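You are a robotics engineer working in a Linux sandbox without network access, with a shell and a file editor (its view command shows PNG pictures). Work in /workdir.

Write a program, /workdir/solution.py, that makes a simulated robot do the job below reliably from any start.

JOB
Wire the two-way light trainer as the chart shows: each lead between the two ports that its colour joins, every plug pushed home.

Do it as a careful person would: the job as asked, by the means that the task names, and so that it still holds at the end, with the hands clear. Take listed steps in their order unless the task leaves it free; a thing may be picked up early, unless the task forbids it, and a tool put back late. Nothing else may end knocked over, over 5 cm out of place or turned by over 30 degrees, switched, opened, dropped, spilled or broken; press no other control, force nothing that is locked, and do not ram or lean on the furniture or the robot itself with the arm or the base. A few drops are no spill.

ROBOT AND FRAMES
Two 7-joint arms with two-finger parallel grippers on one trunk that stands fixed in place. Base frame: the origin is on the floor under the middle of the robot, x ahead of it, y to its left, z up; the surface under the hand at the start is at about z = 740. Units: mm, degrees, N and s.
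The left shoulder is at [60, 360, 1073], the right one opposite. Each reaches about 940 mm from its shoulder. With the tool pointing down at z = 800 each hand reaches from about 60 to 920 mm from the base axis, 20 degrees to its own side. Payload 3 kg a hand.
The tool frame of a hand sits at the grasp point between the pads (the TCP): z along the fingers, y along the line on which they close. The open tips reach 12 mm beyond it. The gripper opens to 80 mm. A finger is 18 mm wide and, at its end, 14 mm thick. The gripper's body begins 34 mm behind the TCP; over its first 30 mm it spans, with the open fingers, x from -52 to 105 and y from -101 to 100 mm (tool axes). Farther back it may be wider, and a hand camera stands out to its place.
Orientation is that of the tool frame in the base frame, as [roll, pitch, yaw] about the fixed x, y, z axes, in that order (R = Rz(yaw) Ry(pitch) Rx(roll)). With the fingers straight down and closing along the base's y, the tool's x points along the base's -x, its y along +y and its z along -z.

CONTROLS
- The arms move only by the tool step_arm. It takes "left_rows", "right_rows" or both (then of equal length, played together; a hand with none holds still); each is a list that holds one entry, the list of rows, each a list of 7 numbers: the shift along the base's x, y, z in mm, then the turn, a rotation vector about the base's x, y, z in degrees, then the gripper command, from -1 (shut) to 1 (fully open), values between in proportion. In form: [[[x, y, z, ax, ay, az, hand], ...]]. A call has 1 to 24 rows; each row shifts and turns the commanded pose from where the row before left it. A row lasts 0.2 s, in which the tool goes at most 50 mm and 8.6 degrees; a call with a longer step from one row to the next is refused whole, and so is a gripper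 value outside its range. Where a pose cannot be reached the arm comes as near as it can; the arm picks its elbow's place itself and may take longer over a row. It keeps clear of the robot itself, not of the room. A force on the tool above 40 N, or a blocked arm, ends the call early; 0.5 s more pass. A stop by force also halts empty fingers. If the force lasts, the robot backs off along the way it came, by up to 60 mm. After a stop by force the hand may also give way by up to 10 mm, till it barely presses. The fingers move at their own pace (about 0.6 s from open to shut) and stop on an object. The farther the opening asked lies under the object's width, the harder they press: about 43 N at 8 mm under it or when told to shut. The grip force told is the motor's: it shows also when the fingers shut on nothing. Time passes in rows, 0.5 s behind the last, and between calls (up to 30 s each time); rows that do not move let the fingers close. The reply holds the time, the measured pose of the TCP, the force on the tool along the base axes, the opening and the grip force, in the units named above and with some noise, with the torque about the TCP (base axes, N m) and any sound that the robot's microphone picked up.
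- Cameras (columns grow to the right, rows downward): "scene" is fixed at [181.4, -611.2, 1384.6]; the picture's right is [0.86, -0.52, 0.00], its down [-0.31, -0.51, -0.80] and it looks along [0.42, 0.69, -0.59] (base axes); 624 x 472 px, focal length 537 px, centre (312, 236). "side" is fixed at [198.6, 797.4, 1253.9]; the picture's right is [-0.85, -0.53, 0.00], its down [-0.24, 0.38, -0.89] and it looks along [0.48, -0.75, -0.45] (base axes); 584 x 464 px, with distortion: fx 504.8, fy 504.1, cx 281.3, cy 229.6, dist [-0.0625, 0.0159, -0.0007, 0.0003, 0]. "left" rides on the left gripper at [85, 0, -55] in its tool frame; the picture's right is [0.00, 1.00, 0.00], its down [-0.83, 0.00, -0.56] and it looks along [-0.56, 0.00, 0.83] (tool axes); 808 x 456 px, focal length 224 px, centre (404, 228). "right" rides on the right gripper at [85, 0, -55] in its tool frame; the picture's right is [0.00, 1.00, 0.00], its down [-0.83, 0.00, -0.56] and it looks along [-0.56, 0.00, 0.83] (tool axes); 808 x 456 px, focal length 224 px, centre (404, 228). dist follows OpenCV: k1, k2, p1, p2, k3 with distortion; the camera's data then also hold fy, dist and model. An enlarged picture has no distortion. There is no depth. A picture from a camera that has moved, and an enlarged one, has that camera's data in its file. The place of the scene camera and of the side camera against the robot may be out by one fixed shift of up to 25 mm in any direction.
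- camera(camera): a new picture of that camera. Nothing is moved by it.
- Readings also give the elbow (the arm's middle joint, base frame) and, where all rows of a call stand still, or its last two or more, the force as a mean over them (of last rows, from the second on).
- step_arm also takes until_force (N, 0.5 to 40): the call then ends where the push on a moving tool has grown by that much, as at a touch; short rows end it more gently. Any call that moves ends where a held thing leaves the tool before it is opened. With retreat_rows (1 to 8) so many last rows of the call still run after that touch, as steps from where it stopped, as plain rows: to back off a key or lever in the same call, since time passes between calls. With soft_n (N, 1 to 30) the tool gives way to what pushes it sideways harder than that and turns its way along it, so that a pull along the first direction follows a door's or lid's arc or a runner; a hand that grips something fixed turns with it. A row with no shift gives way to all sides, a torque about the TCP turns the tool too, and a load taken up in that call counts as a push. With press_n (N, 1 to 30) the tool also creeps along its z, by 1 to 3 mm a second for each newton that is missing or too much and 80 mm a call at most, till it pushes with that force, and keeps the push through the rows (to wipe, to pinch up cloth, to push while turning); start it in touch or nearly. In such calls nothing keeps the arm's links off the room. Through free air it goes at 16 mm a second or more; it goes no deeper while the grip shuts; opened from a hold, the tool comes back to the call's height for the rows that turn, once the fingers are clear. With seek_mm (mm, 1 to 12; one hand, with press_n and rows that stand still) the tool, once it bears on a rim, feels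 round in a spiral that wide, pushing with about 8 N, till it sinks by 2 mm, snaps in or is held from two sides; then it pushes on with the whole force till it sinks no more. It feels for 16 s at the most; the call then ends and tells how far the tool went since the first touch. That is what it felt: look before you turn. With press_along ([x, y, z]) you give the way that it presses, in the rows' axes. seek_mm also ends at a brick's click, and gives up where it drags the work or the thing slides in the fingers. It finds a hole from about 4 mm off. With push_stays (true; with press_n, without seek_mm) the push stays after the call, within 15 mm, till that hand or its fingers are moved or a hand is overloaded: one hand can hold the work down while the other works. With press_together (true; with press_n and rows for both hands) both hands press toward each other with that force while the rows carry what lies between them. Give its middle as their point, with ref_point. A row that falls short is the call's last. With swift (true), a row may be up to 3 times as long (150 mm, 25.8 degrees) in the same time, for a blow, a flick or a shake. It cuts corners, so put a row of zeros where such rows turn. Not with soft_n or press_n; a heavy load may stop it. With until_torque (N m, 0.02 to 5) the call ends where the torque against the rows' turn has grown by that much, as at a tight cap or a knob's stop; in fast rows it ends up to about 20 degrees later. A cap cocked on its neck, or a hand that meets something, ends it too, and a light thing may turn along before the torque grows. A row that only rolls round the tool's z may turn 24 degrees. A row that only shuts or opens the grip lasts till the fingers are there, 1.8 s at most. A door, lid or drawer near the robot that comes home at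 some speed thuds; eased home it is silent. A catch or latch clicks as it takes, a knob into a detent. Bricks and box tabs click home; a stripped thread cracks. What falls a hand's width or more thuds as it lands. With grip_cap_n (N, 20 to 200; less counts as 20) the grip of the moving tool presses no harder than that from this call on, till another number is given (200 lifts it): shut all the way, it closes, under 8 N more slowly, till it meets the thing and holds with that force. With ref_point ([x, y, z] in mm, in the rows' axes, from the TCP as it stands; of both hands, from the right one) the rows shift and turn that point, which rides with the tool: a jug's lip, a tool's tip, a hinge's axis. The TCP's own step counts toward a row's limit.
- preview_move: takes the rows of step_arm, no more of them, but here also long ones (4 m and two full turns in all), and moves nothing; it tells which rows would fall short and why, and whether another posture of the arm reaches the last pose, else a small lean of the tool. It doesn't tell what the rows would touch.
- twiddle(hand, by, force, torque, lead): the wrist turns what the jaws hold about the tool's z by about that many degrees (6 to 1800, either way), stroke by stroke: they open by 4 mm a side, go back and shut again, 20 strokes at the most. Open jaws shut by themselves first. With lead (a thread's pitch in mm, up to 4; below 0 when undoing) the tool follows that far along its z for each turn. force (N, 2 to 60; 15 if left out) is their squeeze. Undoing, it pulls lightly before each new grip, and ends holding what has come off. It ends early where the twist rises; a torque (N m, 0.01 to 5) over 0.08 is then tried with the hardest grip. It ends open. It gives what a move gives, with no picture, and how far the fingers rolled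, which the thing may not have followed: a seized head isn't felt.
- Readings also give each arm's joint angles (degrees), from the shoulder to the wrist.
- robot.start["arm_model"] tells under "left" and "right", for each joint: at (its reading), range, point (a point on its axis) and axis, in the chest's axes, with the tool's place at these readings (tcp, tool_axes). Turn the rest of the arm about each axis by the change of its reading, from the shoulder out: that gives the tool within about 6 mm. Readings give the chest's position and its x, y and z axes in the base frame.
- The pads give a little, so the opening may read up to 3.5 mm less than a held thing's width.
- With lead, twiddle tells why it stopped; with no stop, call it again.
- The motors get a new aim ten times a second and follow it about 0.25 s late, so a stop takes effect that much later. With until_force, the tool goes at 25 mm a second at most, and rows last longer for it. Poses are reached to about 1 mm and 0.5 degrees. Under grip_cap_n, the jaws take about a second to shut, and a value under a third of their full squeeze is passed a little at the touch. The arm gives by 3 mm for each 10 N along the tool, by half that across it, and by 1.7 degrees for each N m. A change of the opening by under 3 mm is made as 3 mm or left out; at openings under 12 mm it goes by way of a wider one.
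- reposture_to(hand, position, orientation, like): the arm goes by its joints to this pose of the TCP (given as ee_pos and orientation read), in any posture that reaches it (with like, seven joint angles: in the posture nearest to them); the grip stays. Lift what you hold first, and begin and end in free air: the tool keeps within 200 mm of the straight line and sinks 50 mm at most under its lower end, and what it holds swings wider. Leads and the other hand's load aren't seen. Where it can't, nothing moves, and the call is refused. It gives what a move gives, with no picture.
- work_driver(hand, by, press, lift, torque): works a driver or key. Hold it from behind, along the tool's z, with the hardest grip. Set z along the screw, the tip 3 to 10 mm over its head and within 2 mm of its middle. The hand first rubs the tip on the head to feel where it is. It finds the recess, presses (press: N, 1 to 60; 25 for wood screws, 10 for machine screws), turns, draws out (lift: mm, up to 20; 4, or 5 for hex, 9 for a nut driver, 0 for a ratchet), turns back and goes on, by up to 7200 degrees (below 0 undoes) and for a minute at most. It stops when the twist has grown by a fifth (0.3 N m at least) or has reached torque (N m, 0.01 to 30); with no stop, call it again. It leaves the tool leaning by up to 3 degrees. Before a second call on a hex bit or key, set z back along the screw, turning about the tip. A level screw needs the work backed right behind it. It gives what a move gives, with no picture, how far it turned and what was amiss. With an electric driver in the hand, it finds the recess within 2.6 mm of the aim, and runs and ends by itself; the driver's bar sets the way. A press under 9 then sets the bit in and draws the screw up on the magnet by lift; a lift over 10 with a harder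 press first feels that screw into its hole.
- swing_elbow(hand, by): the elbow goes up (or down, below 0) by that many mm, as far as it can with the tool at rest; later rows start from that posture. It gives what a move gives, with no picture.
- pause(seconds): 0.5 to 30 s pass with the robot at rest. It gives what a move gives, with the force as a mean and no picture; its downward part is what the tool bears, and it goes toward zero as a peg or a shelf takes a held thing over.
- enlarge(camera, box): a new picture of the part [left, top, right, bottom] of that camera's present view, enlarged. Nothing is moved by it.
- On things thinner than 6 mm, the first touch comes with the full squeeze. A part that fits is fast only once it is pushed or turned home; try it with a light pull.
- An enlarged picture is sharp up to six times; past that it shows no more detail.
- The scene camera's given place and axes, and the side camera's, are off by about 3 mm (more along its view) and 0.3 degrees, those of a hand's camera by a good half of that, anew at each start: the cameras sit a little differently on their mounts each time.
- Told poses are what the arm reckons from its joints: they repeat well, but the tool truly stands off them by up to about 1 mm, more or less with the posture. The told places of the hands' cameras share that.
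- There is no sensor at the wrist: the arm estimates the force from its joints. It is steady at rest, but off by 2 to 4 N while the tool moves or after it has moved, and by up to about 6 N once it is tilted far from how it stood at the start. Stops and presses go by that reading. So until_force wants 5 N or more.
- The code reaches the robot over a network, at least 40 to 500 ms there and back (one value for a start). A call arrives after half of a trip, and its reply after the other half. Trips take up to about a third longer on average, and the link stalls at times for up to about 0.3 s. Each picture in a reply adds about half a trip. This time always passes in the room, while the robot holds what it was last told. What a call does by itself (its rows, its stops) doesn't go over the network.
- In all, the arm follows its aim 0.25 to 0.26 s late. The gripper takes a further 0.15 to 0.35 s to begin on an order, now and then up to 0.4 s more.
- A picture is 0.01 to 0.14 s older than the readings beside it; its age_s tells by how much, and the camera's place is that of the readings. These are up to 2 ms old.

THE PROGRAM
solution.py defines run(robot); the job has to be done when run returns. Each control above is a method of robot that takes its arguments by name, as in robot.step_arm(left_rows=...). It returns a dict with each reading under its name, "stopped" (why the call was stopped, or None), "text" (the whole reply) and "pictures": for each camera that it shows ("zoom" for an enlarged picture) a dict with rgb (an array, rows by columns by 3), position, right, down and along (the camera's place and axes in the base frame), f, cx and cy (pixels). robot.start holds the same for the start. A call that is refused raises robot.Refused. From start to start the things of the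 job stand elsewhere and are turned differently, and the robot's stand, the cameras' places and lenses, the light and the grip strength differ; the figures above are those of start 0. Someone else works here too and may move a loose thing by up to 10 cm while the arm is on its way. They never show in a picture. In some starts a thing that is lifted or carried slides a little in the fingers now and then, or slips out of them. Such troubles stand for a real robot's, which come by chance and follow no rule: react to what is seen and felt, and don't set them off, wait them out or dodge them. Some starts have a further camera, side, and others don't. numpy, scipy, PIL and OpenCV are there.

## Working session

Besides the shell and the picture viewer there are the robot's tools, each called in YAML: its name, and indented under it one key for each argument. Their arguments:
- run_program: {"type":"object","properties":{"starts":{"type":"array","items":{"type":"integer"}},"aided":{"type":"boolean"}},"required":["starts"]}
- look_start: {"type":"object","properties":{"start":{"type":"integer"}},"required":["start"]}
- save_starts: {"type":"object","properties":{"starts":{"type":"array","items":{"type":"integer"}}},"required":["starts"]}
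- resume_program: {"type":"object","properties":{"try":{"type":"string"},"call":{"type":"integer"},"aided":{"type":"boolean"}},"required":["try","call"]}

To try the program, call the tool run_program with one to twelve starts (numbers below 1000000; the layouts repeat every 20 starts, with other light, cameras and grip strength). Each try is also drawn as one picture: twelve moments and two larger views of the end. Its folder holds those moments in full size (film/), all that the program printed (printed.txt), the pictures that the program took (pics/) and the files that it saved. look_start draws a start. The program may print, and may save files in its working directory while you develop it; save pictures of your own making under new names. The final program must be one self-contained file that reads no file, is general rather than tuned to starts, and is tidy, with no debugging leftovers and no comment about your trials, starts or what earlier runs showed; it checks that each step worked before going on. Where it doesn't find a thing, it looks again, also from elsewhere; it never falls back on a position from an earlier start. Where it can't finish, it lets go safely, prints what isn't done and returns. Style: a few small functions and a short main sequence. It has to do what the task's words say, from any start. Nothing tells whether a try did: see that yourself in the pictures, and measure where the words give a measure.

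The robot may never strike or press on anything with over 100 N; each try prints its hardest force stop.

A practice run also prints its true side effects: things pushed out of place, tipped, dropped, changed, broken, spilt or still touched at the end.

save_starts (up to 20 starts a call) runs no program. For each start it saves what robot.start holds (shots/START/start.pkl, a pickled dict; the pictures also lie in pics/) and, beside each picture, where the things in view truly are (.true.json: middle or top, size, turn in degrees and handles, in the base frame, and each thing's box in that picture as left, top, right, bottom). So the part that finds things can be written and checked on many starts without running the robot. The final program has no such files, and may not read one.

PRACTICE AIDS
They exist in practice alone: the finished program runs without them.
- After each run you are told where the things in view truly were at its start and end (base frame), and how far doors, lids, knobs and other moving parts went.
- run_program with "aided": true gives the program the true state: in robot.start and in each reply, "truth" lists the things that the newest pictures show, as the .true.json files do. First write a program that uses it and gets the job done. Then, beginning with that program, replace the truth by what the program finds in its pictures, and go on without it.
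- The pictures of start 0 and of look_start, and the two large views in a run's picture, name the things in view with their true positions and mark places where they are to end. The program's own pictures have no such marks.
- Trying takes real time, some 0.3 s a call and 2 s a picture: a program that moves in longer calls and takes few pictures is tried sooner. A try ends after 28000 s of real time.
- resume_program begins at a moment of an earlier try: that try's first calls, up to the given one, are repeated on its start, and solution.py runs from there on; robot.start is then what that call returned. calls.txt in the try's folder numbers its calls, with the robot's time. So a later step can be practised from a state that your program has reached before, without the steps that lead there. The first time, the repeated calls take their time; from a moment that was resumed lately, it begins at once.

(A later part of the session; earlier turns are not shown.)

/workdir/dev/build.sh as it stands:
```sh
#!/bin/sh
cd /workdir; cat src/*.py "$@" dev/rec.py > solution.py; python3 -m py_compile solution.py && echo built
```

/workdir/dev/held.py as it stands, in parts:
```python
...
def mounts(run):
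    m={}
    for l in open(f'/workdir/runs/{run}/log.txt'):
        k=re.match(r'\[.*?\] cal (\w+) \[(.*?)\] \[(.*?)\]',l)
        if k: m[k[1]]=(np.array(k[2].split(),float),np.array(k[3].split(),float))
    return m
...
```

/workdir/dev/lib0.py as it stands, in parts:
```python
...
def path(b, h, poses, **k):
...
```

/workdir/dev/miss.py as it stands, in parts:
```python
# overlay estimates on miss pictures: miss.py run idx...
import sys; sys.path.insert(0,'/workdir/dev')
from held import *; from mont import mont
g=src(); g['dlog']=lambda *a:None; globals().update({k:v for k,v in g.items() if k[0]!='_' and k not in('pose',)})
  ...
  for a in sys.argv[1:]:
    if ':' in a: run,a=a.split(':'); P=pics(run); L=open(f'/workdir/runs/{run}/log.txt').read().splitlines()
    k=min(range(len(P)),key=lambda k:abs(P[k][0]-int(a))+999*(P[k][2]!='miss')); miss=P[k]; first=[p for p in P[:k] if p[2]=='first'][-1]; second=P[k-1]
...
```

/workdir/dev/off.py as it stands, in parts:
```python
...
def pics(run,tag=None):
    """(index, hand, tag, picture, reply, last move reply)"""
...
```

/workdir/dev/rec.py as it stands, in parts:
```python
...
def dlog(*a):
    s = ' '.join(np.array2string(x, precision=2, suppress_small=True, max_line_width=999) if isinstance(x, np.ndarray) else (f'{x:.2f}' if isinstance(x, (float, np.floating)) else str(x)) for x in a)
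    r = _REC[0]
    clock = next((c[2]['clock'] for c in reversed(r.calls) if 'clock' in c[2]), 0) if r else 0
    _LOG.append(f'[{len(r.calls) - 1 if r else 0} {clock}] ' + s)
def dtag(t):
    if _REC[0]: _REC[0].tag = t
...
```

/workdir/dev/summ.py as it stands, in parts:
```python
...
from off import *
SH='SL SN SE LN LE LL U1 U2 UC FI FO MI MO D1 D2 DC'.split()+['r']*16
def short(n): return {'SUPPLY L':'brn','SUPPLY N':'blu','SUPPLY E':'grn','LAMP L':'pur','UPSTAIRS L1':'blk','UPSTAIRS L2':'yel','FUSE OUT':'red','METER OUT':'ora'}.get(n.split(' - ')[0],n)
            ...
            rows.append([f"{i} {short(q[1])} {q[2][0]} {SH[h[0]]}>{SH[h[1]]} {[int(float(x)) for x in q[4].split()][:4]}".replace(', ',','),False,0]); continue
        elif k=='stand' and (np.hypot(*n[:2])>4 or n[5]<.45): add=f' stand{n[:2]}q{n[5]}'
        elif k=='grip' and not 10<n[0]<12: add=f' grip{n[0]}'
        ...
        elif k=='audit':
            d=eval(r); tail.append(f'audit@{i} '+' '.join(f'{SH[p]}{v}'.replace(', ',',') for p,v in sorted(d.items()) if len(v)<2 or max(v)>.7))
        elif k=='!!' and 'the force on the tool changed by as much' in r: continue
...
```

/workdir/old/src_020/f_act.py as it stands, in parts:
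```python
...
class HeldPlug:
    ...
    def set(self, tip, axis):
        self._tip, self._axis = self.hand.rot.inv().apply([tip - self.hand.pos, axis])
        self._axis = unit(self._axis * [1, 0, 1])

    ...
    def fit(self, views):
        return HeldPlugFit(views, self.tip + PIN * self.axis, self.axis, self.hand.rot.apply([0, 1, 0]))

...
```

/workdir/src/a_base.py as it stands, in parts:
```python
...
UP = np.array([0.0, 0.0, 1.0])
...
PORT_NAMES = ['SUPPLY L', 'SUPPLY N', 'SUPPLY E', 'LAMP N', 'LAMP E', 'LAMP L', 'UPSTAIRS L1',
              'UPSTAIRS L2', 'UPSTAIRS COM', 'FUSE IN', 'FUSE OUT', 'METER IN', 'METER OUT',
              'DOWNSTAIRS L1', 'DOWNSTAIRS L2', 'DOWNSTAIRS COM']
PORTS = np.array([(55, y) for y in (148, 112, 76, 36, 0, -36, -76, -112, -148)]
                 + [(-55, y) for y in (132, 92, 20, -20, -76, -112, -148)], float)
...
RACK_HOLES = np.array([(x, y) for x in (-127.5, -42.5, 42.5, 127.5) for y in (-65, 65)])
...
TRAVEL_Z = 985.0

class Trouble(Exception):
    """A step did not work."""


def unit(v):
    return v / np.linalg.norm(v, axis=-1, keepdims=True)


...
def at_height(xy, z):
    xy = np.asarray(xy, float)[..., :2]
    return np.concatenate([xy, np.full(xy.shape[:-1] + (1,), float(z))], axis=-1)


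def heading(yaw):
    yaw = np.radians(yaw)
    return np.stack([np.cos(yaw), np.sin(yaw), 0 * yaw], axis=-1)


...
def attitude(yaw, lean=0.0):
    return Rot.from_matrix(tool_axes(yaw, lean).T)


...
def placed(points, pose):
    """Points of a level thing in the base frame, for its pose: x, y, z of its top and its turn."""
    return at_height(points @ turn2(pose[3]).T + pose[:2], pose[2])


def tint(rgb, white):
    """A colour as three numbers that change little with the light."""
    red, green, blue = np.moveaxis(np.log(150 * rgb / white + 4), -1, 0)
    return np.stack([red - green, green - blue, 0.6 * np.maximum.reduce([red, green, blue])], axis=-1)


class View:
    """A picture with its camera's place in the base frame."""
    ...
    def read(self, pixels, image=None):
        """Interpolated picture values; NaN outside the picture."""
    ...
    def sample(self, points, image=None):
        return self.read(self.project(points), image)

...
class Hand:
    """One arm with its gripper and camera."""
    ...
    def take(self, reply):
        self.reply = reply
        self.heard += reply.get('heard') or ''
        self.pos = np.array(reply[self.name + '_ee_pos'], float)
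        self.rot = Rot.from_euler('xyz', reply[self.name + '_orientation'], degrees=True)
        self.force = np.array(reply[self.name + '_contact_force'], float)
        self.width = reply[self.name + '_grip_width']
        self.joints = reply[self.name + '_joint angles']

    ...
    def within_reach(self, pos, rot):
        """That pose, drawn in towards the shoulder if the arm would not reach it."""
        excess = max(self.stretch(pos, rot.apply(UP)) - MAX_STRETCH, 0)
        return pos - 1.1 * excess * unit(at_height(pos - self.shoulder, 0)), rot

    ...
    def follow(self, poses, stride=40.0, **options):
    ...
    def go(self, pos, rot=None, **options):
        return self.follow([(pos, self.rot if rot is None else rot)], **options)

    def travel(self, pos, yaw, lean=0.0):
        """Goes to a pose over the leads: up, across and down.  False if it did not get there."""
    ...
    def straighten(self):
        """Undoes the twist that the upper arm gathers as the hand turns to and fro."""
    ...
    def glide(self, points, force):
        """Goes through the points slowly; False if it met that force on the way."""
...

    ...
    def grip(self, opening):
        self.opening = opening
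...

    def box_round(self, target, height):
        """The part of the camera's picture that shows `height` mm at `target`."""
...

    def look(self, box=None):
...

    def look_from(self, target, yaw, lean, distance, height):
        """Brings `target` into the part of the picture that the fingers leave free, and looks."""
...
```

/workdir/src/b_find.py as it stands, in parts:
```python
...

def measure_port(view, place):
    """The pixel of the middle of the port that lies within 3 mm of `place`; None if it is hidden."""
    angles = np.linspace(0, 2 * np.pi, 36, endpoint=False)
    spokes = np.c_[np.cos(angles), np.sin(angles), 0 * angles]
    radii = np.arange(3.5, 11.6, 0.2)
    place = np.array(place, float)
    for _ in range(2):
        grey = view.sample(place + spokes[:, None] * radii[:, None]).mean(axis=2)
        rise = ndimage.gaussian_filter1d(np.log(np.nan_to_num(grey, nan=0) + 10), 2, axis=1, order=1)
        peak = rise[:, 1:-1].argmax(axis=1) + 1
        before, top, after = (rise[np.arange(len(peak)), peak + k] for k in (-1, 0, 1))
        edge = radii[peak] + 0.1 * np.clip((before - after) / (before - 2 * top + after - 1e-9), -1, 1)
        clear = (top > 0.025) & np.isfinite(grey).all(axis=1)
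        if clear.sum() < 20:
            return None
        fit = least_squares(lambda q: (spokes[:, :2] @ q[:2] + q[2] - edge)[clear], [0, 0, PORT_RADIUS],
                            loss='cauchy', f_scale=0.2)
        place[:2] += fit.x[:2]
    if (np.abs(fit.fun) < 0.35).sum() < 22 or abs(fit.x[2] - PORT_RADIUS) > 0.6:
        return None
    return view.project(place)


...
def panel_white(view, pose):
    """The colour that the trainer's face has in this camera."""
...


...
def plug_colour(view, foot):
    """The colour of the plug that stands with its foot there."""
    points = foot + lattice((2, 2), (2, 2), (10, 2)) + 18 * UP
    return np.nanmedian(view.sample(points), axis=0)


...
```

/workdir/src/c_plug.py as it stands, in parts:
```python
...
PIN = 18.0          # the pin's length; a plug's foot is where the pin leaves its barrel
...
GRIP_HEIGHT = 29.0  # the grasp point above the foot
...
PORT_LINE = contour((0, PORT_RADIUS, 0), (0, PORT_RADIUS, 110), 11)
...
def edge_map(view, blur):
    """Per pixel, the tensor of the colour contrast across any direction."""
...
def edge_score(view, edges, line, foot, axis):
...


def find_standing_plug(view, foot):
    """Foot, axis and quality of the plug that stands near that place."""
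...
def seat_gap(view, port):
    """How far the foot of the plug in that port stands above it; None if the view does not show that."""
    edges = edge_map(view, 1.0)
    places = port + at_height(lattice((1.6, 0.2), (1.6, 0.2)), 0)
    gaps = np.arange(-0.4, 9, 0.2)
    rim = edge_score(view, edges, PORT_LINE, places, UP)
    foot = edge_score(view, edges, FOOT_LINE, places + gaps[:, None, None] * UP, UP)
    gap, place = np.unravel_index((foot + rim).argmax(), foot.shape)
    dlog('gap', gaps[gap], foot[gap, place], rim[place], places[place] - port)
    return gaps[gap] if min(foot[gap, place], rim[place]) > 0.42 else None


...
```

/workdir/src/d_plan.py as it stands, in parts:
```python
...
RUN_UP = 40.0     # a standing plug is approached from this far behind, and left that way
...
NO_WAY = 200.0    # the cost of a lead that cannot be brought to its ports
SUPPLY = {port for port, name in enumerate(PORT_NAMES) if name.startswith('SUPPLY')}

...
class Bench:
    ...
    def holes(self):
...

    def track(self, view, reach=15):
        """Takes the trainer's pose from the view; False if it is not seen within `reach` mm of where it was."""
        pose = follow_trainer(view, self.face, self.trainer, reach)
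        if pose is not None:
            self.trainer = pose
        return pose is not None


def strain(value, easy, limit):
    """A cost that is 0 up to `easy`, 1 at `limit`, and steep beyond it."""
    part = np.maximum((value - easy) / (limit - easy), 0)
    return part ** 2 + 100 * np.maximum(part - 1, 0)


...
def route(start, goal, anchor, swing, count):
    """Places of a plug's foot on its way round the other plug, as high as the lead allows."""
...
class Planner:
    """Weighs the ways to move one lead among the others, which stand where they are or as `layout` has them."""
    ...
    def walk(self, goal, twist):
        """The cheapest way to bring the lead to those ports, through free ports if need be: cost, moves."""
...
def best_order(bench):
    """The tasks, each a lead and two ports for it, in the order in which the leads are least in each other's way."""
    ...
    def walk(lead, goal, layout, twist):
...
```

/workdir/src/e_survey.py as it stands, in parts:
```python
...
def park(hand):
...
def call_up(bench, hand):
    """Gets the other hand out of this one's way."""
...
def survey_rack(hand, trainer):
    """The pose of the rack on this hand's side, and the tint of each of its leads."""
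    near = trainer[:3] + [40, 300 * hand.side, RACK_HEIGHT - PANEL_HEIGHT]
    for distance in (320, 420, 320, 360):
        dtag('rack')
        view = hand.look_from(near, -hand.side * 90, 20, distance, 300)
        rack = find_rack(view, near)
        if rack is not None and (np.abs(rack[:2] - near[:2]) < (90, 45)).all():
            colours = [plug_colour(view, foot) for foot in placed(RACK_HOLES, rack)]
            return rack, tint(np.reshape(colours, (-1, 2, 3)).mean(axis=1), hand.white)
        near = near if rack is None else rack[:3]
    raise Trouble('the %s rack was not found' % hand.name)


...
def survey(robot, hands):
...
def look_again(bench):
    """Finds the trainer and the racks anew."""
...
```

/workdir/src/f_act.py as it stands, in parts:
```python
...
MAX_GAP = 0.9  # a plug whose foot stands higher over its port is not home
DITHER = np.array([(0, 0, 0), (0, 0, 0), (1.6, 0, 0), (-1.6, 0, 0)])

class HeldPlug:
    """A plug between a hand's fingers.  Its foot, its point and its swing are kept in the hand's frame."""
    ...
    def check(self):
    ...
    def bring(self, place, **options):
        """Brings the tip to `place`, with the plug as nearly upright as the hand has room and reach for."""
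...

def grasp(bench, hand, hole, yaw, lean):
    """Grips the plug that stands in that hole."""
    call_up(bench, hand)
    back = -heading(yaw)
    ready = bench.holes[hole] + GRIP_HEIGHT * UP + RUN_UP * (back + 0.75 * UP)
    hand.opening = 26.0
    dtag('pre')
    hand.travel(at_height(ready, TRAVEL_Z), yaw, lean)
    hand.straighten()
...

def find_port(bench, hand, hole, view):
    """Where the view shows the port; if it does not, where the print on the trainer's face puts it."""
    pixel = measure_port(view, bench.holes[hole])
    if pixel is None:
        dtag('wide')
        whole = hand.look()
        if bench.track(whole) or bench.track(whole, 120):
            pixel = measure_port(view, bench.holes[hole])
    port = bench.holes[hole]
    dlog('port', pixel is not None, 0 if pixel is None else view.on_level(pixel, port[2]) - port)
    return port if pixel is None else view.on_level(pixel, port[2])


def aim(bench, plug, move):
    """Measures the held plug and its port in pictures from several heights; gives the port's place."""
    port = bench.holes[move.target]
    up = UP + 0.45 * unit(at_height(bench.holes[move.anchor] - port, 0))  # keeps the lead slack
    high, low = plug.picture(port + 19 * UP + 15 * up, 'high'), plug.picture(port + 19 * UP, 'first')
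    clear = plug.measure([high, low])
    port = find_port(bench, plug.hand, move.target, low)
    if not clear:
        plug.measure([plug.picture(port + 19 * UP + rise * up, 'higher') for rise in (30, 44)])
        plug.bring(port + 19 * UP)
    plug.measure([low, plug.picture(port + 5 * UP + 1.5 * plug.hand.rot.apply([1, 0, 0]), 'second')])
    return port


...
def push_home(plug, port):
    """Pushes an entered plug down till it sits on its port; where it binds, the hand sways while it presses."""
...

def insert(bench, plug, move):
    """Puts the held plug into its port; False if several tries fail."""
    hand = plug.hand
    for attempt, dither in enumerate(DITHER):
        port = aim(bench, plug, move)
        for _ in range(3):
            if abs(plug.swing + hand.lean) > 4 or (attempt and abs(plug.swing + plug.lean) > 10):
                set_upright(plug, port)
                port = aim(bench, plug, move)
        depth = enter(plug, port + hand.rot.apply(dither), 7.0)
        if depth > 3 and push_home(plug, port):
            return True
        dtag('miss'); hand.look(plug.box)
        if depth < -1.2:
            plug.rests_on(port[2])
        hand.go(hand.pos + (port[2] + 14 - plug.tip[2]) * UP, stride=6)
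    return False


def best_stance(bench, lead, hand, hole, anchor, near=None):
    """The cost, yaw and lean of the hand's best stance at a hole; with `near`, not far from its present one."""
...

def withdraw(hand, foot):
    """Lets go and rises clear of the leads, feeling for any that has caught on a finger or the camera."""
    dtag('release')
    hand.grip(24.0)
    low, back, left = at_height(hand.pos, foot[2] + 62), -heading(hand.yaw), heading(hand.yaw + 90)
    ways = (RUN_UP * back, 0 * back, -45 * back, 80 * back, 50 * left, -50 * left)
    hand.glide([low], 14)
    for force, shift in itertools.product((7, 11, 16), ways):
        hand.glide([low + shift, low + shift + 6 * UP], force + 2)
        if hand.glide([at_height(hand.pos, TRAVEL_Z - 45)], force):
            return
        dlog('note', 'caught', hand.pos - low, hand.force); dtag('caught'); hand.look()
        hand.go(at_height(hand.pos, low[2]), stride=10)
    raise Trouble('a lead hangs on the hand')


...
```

View /workdir/tmp/a.jpg

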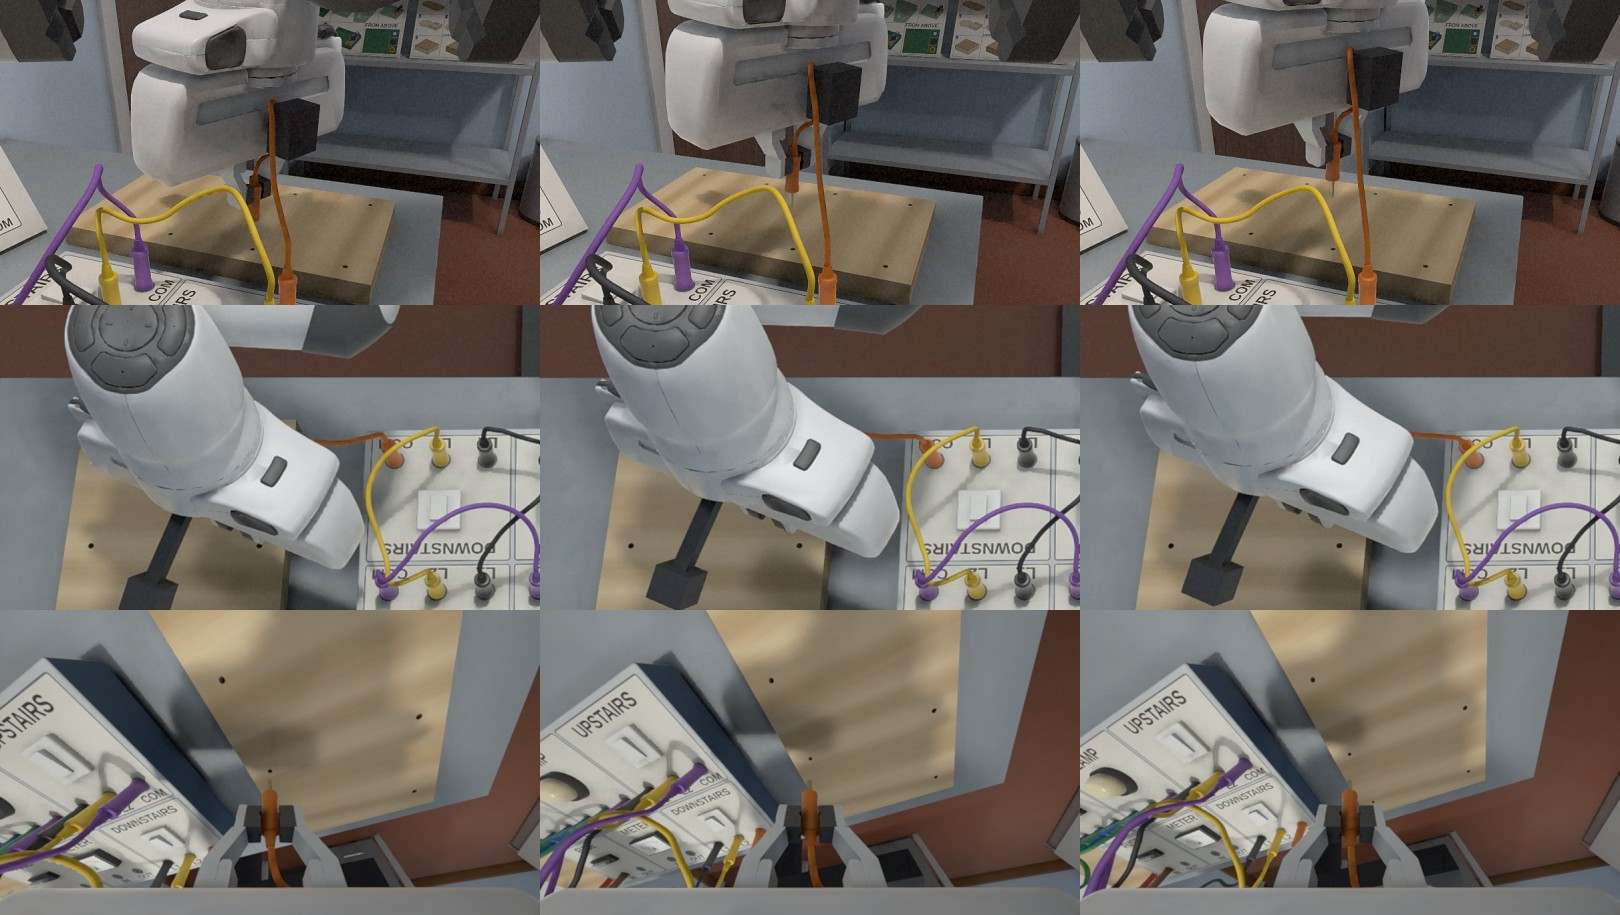

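```bash
cd /workdir
cat > dev/audit_test.py <<'EOF'
# per audit picture: gap, scores, colour distances
import sys; sys.path.insert(0,'/workdir/dev')
from miss import *
SH='SL SN SE LN LE LL U1 U2 UC FI FO MI MO D1 D2 DC'.split()
OWN=dict(zip(range(16),'brn blu grn blu grn pur blk yel pur brn red red ora blk yel ora'.split())); ROW='red grn blk brn blu ora pur yel'.split()
for run in sys.argv[1:]:
    P=pics(run); M=mounts(run); L=open(f'/workdir/runs/{run}/log.txt').read()
    white={p[1]:panel_white(View(p[3],M[p[1]][0]),M[p[1]][1]) for p in P if p[2]=='cal'}
    racks=[np.array(m.split(),float) for m in re.findall(r'\] rack \[(.*?)\]',L)][:2]; cols=[]
    for p,r in zip([p for p in P if p[2]=='rack'],racks):
        v=View(p[3],M[p[1]][0]); c=[plug_colour(v,f) for f in placed(RACK_HOLES,[r[0],r[1],762,r[2]])]
        cols+=list(tint(np.reshape(c,(-1,2,3)).mean(1),white[p[1]]))
    cols=np.array(cols+[tint(np.ones(3),np.ones(3))]); names=ROW+['wht']
    first=int(re.search(r'\[(\d+) [\d.]+\] audit',L)[1]); print('==',run)
    for p in [p for p in P if p[2]=='audit' and p[0]<=first]:
        v=View(p[3],M[p[1]][0]); m=re.search(r'\[%d [\d.]+\] follow \[(.*?)\]'%p[0],L); T=np.array(m[1].split(),float)
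        G=re.findall(r'\[%d [\d.]+\] gap (\S+) (\S+) (\S+) \[(.*?)\]'%p[0],L); half=[k for k in range(16) if (PORTS[k,1]>=0)==(p[1]=='left')]
        out=[]
        # pose is logged too coarsely: refine the turn by the rims
        e=edge_map(v,1.0); T=max((T+[0,0,0,d] for d in np.arange(-.006,.0061,.001)),key=lambda q:edge_score(v,e,PORT_LINE,placed(PORTS,q),UP).sum())
        for k in half:
            log=[]; g['dlog']=lambda *a:log.append(a); port=placed(PORTS,T)[k]; gap=seat_gap(v,port); _,gp,f,r,_=log[0]
            with np.errstate(all='ignore'):
                t=tint(plug_colour(v,port),white[p[1]]); d=np.linalg.norm(cols-t,axis=1); ok=names[d.argmin()]==OWN[k]
            if not(ok and gp<.9 and r>.6 and f>.5) and np.isfinite(t).all(): out.append(f'{SH[k]} {gp:.1f}/{f:.2f}/{r:.2f} {names[d.argmin()] if not ok else ""}')
        print(p[0],p[1][0],'; '.join(out))
EOF
OMP_NUM_THREADS=1 python3 -W ignore dev/audit_test.py 022_start{0,3,4,5,9,17}
```

```text
== 022_start0
574 l SE -0.4/0.51/0.57 
576 l LE 8.8/0.64/0.62 
579 r UC 8.8/0.57/0.61 
581 r U2 1.4/0.59/0.52 ; D2 0.2/0.69/0.70 ora; DC 8.8/0.31/0.00 
583 r UC -0.4/0.44/0.56 
== 022_start3
510 l SL 5.8/0.58/0.60 ; LN 5.0/0.59/0.69 ; LE 1.4/0.64/0.56 
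512 l SN 5.6/0.59/0.63 ; LE 8.4/0.65/0.59 
515 r LL 8.8/0.56/0.62 ; U1 8.8/0.65/0.56 ; U2 5.6/0.59/0.51 ; UC 0.0/0.65/0.56 
517 r D2 0.0/0.70/0.71 ora; DC 8.8/0.24/0.00 
519 r U1 5.2/0.68/0.54 ; U2 5.0/0.58/0.52 ; MO 0.4/0.42/0.25 
== 022_start4
470 l 
472 l FI -0.4/0.57/0.52 
475 r LL 3.2/0.53/0.51 ; UC -0.4/0.49/0.63 brn
477 r LL -0.4/0.56/0.73 red; DC 8.8/0.41/0.14 
479 r U1 6.4/0.51/0.63 ; MO 2.4/0.42/0.27 
== 022_start5
704 l FI -0.2/0.52/0.74 red
706 l FO -0.2/0.53/0.57 
709 r UC 2.2/0.56/0.64 ; D1 0.0/0.48/0.70 
711 r LL 7.6/0.60/0.52 ; U1 7.2/0.61/0.54 ; U2 2.6/0.61/0.53 ; D2 0.0/0.68/0.70 ora; DC 8.8/0.32/0.00 red
713 r UC 6.8/0.53/0.55 ; MO -0.4/0.67/0.51 
== 022_start9
686 l 
688 l SN 0.8/0.51/0.56 ; LN 8.2/0.56/0.68 ; LE 3.8/0.60/0.65 ; FI 0.0/0.47/0.44 
691 r UC 8.6/0.67/0.69 
693 r U1 -0.4/0.54/0.58 ; D2 0.2/0.71/0.72 ora; DC 0.4/0.44/0.31 
695 r MO 7.8/0.35/0.33 
== 022_start17
526 l SL 8.8/0.46/0.62 ; LE -0.4/0.55/0.55 
528 l 
531 r LL 8.0/0.57/0.69 ; U1 5.4/0.62/0.49 ; UC -0.4/0.61/0.53 ; D1 -0.4/0.48/0.72 ; D2 0.0/0.49/0.63 ; DC 4.6/0.23/0.71 wht
533 r D1 -0.2/0.47/0.63 ; DC 5.2/0.24/0.34 wht
535 r MO -0.4/0.42/0.29 ; DC 4.0/0.37/0.59 wht
537 r U1 7.8/0.55/0.64 ; MO 0.0/0.60/0.59 ; D1 -0.4/0.49/0.69 ; D2 0.2/0.69/0.69 brn; DC 8.0/0.03/0.00 wht
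539 r U1 5.2/0.67/0.51 ; D1 -0.2/0.44/0.70 ; D2 0.0/0.56/0.57 ; DC 4.8/0.24/0.72 wht
541 r UC 2.8/0.53/0.52 ; MO -0.4/0.65/0.56 ; D1 -0.2/0.62/0.57 ; D2 -0.2/0.51/0.51 blk; DC 0.2/0.48/0.46 yel
```

```bash
cd /workdir && sed -e 's/if not(ok and gp<.9 and r>.6 and f>.5) and np.isfinite(t).all(): out.append(.*/if not ok and np.isfinite(t).all(): out.append(f"{SH[k]} {t} own {cols[names.index(OWN[k])]} {names[d.argmin()]} {cols[d.argmin()]}")/' dev/audit_test.py > tmp/at.py && OMP_NUM_THREADS=1 python3 -W ignore tmp/at.py 022_start{0,3,4,5} | awk 'NF>2'; grep -h leads runs/022_start*/log.txt | cut -c1-200
```

```text
581 r D2 [0.24 0.91 2.99] own [0.25 1.58 2.95] ora [0.75 0.72 2.95]
517 r D2 [0.22 0.96 2.91] own [0.25 1.55 2.87] ora [0.71 0.71 2.85]
475 r UC [0.6  0.34 2.87] own [ 0.51 -0.88  2.65] brn [0.46 0.4  2.61]
477 r LL [ 0.72 -0.13  2.74] own [ 0.51 -0.88  2.65] red [1.   0.27 2.75]
704 l FI [0.7  0.19 2.7 ] own [0.43 0.47 2.51] red [0.83 0.26 2.7 ]
711 r D2 [0.22 0.96 2.91] own [0.26 1.54 2.82] ora [0.75 0.79 2.79]; DC [0.63 0.47 2.91] own [0.75 0.79 2.79] red [0.83 0.26 2.7 ]
[25 46.6] leads [3 4 1 6 2 7 0 5] [(0, 9), (1, 3), (2, 4), (5, 8), (6, 13), (7, 14), (10, 11), (12, 15)] [0.14 0.49 0.25 0.15 0.13 0.16 0.41 0.18]
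[25 51.6] leads [3 4 1 6 2 7 0 5] [(0, 9), (1, 3), (2, 4), (5, 8), (6, 13), (7, 14), (10, 11), (12, 15)] [0.13 0.52 0.1  0.23 0.11 0.19 0.3  0.22]
[25 48.1] leads [3 4 1 6 2 7 0 5] [(0, 9), (1, 3), (2, 4), (5, 8), (6, 13), (7, 14), (10, 11), (12, 15)] [0.17 0.52 0.29 0.27 0.14 0.19 0.34 0.19]
[25 54.5] leads [3 4 1 6 2 7 0 5] [(0, 9), (1, 3), (2, 4), (5, 8), (6, 13), (7, 14), (10, 11), (12, 15)] [0.07 0.56 0.42 0.18 0.07 0.23 0.27 0.42]
[25 46.1] leads [3 4 1 6 2 7 0 5] [(0, 9), (1, 3), (2, 4), (5, 8), (6, 13), (7, 14), (10, 11), (12, 15)] [0.18 0.6  0.26 0.29 0.17 0.24 0.38 0.28]
[25 49.4] leads [3 4 1 6 2 7 0 5] [(0, 9), (1, 3), (2, 4), (5, 8), (6, 13), (7, 14), (10, 11), (12, 15)] [0.15 0.56 0.26 0.17 0.13 0.12 0.35 0.19]
```

```bash
cd /workdir && python3 - <<'EOF'
import re
def sub(path, old, new, count=1):
    s=open(path).read(); assert s.count(old)>=1, (path, old[:60]); open(path,'w').write(s.replace(old,new,count))

# ---- views from the hand's own pose
sub('src/a_base.py','''        self.heard += reply.get('heard') or ''
        return View(reply['pictures'][self.name if box is None else 'zoom'], self.mount)
''','''        self.heard += reply.get('heard') or ''
        place = self.pos + self.rot.apply(self.camera['position'])  # so that sight and motion share one frame
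        return View({**reply['pictures'][self.name if box is None else 'zoom'], 'position': place}, self.mount)
''')
sub('src/a_base.py','''class Trouble(Exception):
    """A step did not work."""
''','''class Trouble(Exception):
    """A step did not work."""


class Snagged(Exception):
    """A lead hangs on a hand, which therefore has to stay where it is."""
''')
sub('src/d_plan.py','''        if pose is not None:
            self.trainer = pose
        return pose is not None
''','''        if pose is not None:
            self.trainer = pose
        return pose is not None

    def lead_at(self, hand, view, foot):
        """The lead whose colour the view shows where a plug would stand; None for any other colour."""
        colour = tint(plug_colour(view, foot), hand.white)
        apart = [np.linalg.norm(colour - lead.colour) for lead in self.leads]
        return self.leads[np.argmin(apart)] if min(apart) < min(0.8, np.linalg.norm(colour - BLANK)) else None
''')
sub('src/d_plan.py','''SUPPLY = {''','''BLANK = tint(np.ones(3), np.ones(3))
SUPPLY = {''')
sub('src/b_find.py','''    return np.nanmedian(view.sample(points), axis=0)''','''    return np.median(view.sample(points), axis=0)''')
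sub('src/c_plug.py','''> 0.42 else None''','''> 0.45 else None''')

s=open('src/f_act.py').read()
s=s.replace('''DITHER = np.array([(0, 0, 0), (0, 0, 0), (1.6, 0, 0), (-1.6, 0, 0)])''','''DITHER = 1.6 * np.array([(0, 0, 0), (0, 0, 0), (1, 0, 0), (-1, 0, 0), (0, 1, 0), (0, -1, 0)])''')
a=s.index('def grasp('); b=s.index('def find_port(')
s=s[:a]+'''def grasp(bench, lead, hand, hole, yaw, lean):
    """Grips the lead's plug that stands in that hole."""
    call_up(bench, hand)
    back = -heading(yaw)
    ready = bench.holes[hole] + GRIP_HEIGHT * UP + RUN_UP * (back + 0.8 * UP)
    hand.opening = 26.0
    dtag('pre')
    hand.travel(at_height(ready, TRAVEL_Z), yaw, lean)
    hand.straighten()
    if not hand.travel(ready, yaw, lean):
        raise Trouble('the hand did not get to the plug')
    foot = bench.holes[hole]
    if hole < len(PORTS):
        found = bench.track(hand.look())
        foot = bench.holes[hole]
    else:
        view = hand.look(hand.box_round(foot + 15 * UP, 70))
        seen, axis, quality = find_standing_plug(view, foot)
        dlog('stand', seen - foot, np.degrees(axis[:2]), quality, bench.lead_at(hand, view, seen) is lead)
        found, foot = quality > 0.35 and bench.lead_at(hand, view, seen) is lead, (seen + foot) / 2
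    if not found and not any(failed == hole for _, failed, _ in bench.failures):
        raise Trouble('the plug was not seen where it was')
    place = foot + GRIP_HEIGHT * UP
    dtag('grasp')
    hand.glide([place + 30 * UP + 8 * back, place + 18 * UP, place], 20)
    if np.linalg.norm(hand.pos - place) > 4:
        raise Trouble('the fingers did not get down to the plug')
    hand.grip(0)
    dlog('grip', hand.width, hand.force)
    plug = HeldPlug(hand, foot, lean)
    plug.check()
    return plug


def carrying_poses(bench, move):
    """The hand's poses on its way round the lead's other plug."""
    count = int(max(abs(move.place_yaw - move.pick_yaw) / 6.4, abs(move.swing) / 10, 12)) + 2
    points, turned = route(*bench.holes[[move.source, move.target, move.anchor]], move.swing, count)
    yaws = move.pick_yaw + turned * (move.place_yaw - move.pick_yaw)
    return [move.hand.within_reach(point + GRIP_HEIGHT * UP, attitude(yaw, move.lean))
            for point, yaw in zip(points, yaws)]


def carry(plug, poses):
    """Carries the plug through the poses, but not on where its lead pulls tight; gives how many it passed."""
    hand, passed = plug.hand, 0
    dtag('carry')
    for _ in range(2):
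        if hand.follow(poses[passed:], stride=12, until_force=9):
            dlog('carried', hand.width, hand.force, np.array(hand.joints))
            return len(poses)
        plug.check()
        passed = np.argmin([np.linalg.norm(pos - hand.pos) + 100 * (rot * hand.rot.inv()).magnitude()
                            for pos, rot in poses])
        dlog('note', 'tight', passed, len(poses), hand.pos - poses[0][0], hand.force)
    return passed


'''+s[b:]
s=s.replace('''def find_port(bench, hand, hole, view):
    """Where the view shows the port; if it does not, where the print on the trainer's face puts it."""
''','''def find_port(bench, hand, hole, view):
    """Where the view shows the port; if it does not, where the print on the trainer's face puts it."""
    if hole >= len(PORTS):
        return bench.holes[hole]
''')
s=s.replace('''def aim(bench, plug, move):
    """Measures the held plug and its port in pictures from several heights; gives the port's place."""
    port = bench.holes[move.target]
    up = UP + 0.45 * unit(at_height(bench.holes[move.anchor] - port, 0))  # keeps the lead slack''','''def aim(bench, plug, hole, anchor):
    """Measures the held plug and its port in pictures from several heights; gives the port's place."""
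    port = bench.holes[hole]
    up = UP + 0.45 * unit(at_height(bench.holes[anchor] - port, 0))  # keeps the lead slack''')
s=s.replace("find_port(bench, plug.hand, move.target, low)","find_port(bench, plug.hand, hole, low)")
s=s.replace('''def insert(bench, plug, move):
    """Puts the held plug into its port; False if several tries fail."""''','''def insert(bench, plug, hole, anchor):
    """Puts the held plug into a hole; False if several tries fail."""''').replace("aim(bench, plug, move)","aim(bench, plug, hole, anchor)")
s=s.replace('''        if depth > 3 and push_home(plug, port):
            return True
''','''        if depth > 3 and (push_home(plug, port) if hole < len(PORTS) else hand.glide([hand.pos - 9 * UP], 12)):
            return True
''')
a=s.index('def withdraw(')
s=s[:a]+'''def withdraw(bench, hand):
    """Lets go and rises clear of the leads, feeling for any that has caught on a finger or the camera."""
    dtag('release')
    hand.grip(24.0)
    low = at_height(hand.pos, max(hand.pos[2], bench.trainer[2] + 62))
    back, left = -heading(hand.yaw), heading(hand.yaw + 90)
    ways = (RUN_UP * back, 0 * back, -45 * back, 80 * back, 50 * left, -50 * left)
    hand.glide([low], 14)
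    for force, shift in itertools.product((7, 11, 16), ways):
        hand.glide([low + shift, low + shift + 6 * UP], force + 2)
        if hand.glide([at_height(hand.pos, TRAVEL_Z - 45)], force):
            return
        dlog('note', 'caught', hand.pos - low, hand.force); dtag('caught'); hand.look()
        hand.go(at_height(hand.pos, low[2]), stride=10)
    raise Snagged('a lead hangs on the %s hand' % hand.name)


def deliver(bench, lead, plug, move):
    """Takes the held plug to its port, or else back to where it came from; gives the hole that it is in."""
    hand, poses = plug.hand, carrying_poses(bench, move)
    passed = carry(plug, poses)
    if passed == len(poses):
        if insert(bench, plug, move.target, move.anchor):
            return move.target
        bench.failures.append((hand, move.target, hand.yaw))
        yaw = best_stance(bench, lead, hand, move.target, move.anchor, near=move.lean)[1]
        dlog('note', 'reyaw', hand.yaw, yaw)
        hand.follow([(hand.pos + 25 * UP, hand.rot), (hand.pos + 25 * UP, attitude(yaw, move.lean))])
        if insert(bench, plug, move.target, move.anchor):
            return move.target
    dlog('note', 'back', passed)
    hand.follow(poses[1:passed][::-1], stride=12)
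    if not insert(bench, plug, move.source, move.anchor):
        plug.bring(bench.holes[move.source] - 5 * UP, stride=2.5, until_force=6)
        raise Trouble('the plug did not go in')
    return move.source


def move_plug(bench, lead, move):
    """Takes one of a lead's plugs from its hole to a port."""
    dlog('MOVE', lead.name, move.hand.name, np.array(move[1:4]), np.array(move[4:]).round())
    hand = move.hand
    try:
        plug = grasp(bench, lead, hand, move.source, move.pick_yaw, move.lean)
        dtag('pull')
        if not hand.go(hand.pos + (PIN + 14) * UP, stride=5) and hand.pos[2] < bench.holes[move.source][2] + 40:
            raise Trouble('the plug did not come out')
        lead.holes = frozenset([move.anchor])
        lead.holes |= {deliver(bench, lead, plug, move)}
        if move.source in lead.holes:
            raise Trouble('the plug had to go back')
        lead.twist = move.twist
    finally:
        withdraw(bench, hand)
        dtag('after'); hand.look()


def wire(bench, lead, goal):
    """Walks a lead to those ports.  Where a plug cannot be moved, it looks again and plans anew."""
    for _ in range(5):
        if len(lead.holes) < 2:
            return
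        try:
            for move in Planner(bench, lead).walk(goal, lead.twist)[1]:
                move_plug(bench, lead, move)
            return
        except Trouble as trouble:
            print('%s: %s' % (lead.name, trouble))
            dlog('note', 'trouble', trouble)
            bench.failures.append((move.hand, move.source, move.pick_yaw))
            look_again(bench)


# ---------------------------------------------------------------- the last check

def inspect(bench, owners):
    """Looks at the ports from several sides: those that never show their lead's plug home, and those seen empty."""
    doubtful, empty = set(owners), set()
    for hand in bench.hands:
        for yaw, lean in ((0, -24), (-35, -24), (35, -24), (-65, -24), (18, -12), (65, -24), (-18, -12)):
            half = [port for port in doubtful - empty if (PORTS[port, 1] >= 0) == (hand.side > 0)]
            if not half:
                break
            call_up(bench, hand)
            dtag('audit')
            view = hand.look_from(bench.holes[half].mean(axis=0), hand.side * yaw, lean, 300, 170)
            bench.track(view)
            for port in half:
                foot = bench.holes[port]
                gap, seen = seat_gap(view, foot), bench.lead_at(hand, view, foot)
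                if seen is owners[port] and gap is not None and gap < MAX_GAP:
                    doubtful.remove(port)
                elif seen is None and measure_port(view, foot, 31) is not None:
                    empty.add(port)
            dlog('looked', hand.name, yaw, sorted(doubtful & set(half)), sorted(empty))
    dlog('audit', sorted(doubtful), sorted(empty))
    return doubtful - empty, empty


def press_again(bench, lead, port):
    """Pushes a plug home that stands in its port; False if that fails."""
    anchor, = lead.holes - {port}
    (_, yaw, lean), hand = min(((best_stance(bench, lead, hand, port, anchor), hand) for hand in bench.hands),
                               key=lambda option: option[0])
    dlog('MOVE', lead.name, hand.name, np.array([port, port, anchor]), np.array([yaw, yaw, lean]).round())
    try:
        return push_home(grasp(bench, lead, hand, port, yaw, lean), bench.holes[port])
    except Trouble as trouble:
        print('%s: %s' % (lead.name, trouble))
        dlog('note', 'trouble', trouble)
        return False
    finally:
        bench.failures.append((hand, port, yaw))
        withdraw(bench, hand)


def loose_ports(bench):
    """Checks every plug of the wired leads and pushes home those that are not; gives the ports where that fails."""
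    for rounds_left in (3, 2, 1, 0):
        owners = {port: lead for lead in bench.leads if lead.holes == lead.ports for port in lead.ports}
        loose, empty = inspect(bench, owners)
        for port in empty:
            owners[port].holes -= {port}
        if not (loose | empty) or not rounds_left:
            return loose
        for port in loose:
            if len(owners[port].holes) == 2:
                press_again(bench, owners[port], port)


def run(robot):
    hands = [Hand(robot, 'left'), Hand(robot, 'right')]
    try:
        bench = survey(robot, hands)
        for lead, goal in best_order(bench):
            wire(bench, lead, goal)
        undone = ['the plug in %s is not seen home' % PORT_NAMES[port] for port in loose_ports(bench)]
        undone += [lead.name + ' is not wired' for lead in bench.leads if lead.holes != lead.ports]
        for hand in hands:
            park(hand)
    except (Trouble, Snagged) as trouble:
        undone = [str(trouble)]
    print('Not done: ' + '; '.join(undone) if undone else 'Done: every lead is in its ports.')
'''
open('src/f_act.py','w').write(s)
sub('src/b_find.py','''def measure_port(view, place):
    """The pixel of the middle of the port that lies within 3 mm of `place`; None if it is hidden."""''','''def measure_port(view, place, least=22):
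    """The pixel of the middle of the port within 3 mm of `place`; None unless `least` of 36 points of its rim show."""''')
sub('src/b_find.py',"(np.abs(fit.fun) < 0.35).sum() < 22","(np.abs(fit.fun) < 0.35).sum() < least")
sub('dev/summ.py','''            d=eval(r); tail.append(f'audit@{i} '+' '.join(f'{SH[p]}{v}'.replace(', ',',') for p,v in sorted(d.items()) if len(v)<2 or max(v)>.7))''','''            tail.append(f'audit@{i} {r} views {looks}'); looks=0
        elif k=='looked': looks+=1''')
sub('dev/summ.py',"tail=[]","tail=[]; looks=0")
sub('dev/summ.py',"or n[5]<.45): add=f' stand{n[:2]}q{n[5]}'","or n[5]<.45 or r.strip().endswith('False')): add=f' stand{n[:2]}q{n[5]}{r.split()[-1][0]}'")
EOF
dev/build.sh; grep -n "hand.look_from\|^def \|^class " src/f_act.py | head -40
```

```text
built
9:class HeldPlug:
57:def grasp(bench, lead, hand, hole, yaw, lean):
91:def carrying_poses(bench, move):
100:def carry(plug, poses):
115:def find_port(bench, hand, hole, view):
130:def aim(bench, plug, hole, anchor):
144:def enter(plug, port, depth):
158:def set_upright(plug, port):
177:def push_home(plug, port):
200:def insert(bench, plug, hole, anchor):
219:def best_stance(bench, lead, hand, hole, anchor, near=None):
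229:def withdraw(bench, hand):
246:def deliver(bench, lead, plug, move):
267:def move_plug(bench, lead, move):
286:def wire(bench, lead, goal):
304:def inspect(bench, owners):
314:            view = hand.look_from(bench.holes[half].mean(axis=0), hand.side * yaw, lean, 300, 170)
328:def press_again(bench, lead, port):
345:def loose_ports(bench):
359:def run(robot):
```

```bash
cd /workdir && python3 - <<'EOF'
s=open('src/e_survey.py').read()
s=s.replace('''            return rack, tint(np.reshape(colours, (-1, 2, 3)).mean(axis=1), hand.white)
''','''            if np.isfinite(colours).all():
                return rack, tint(np.reshape(colours, (-1, 2, 3)).mean(axis=1), hand.white)
''')
open('src/e_survey.py','w').write(s)
EOF
dev/build.sh; rm -rf old/src_025; cp -r src old/src_025
```

```text
built
```

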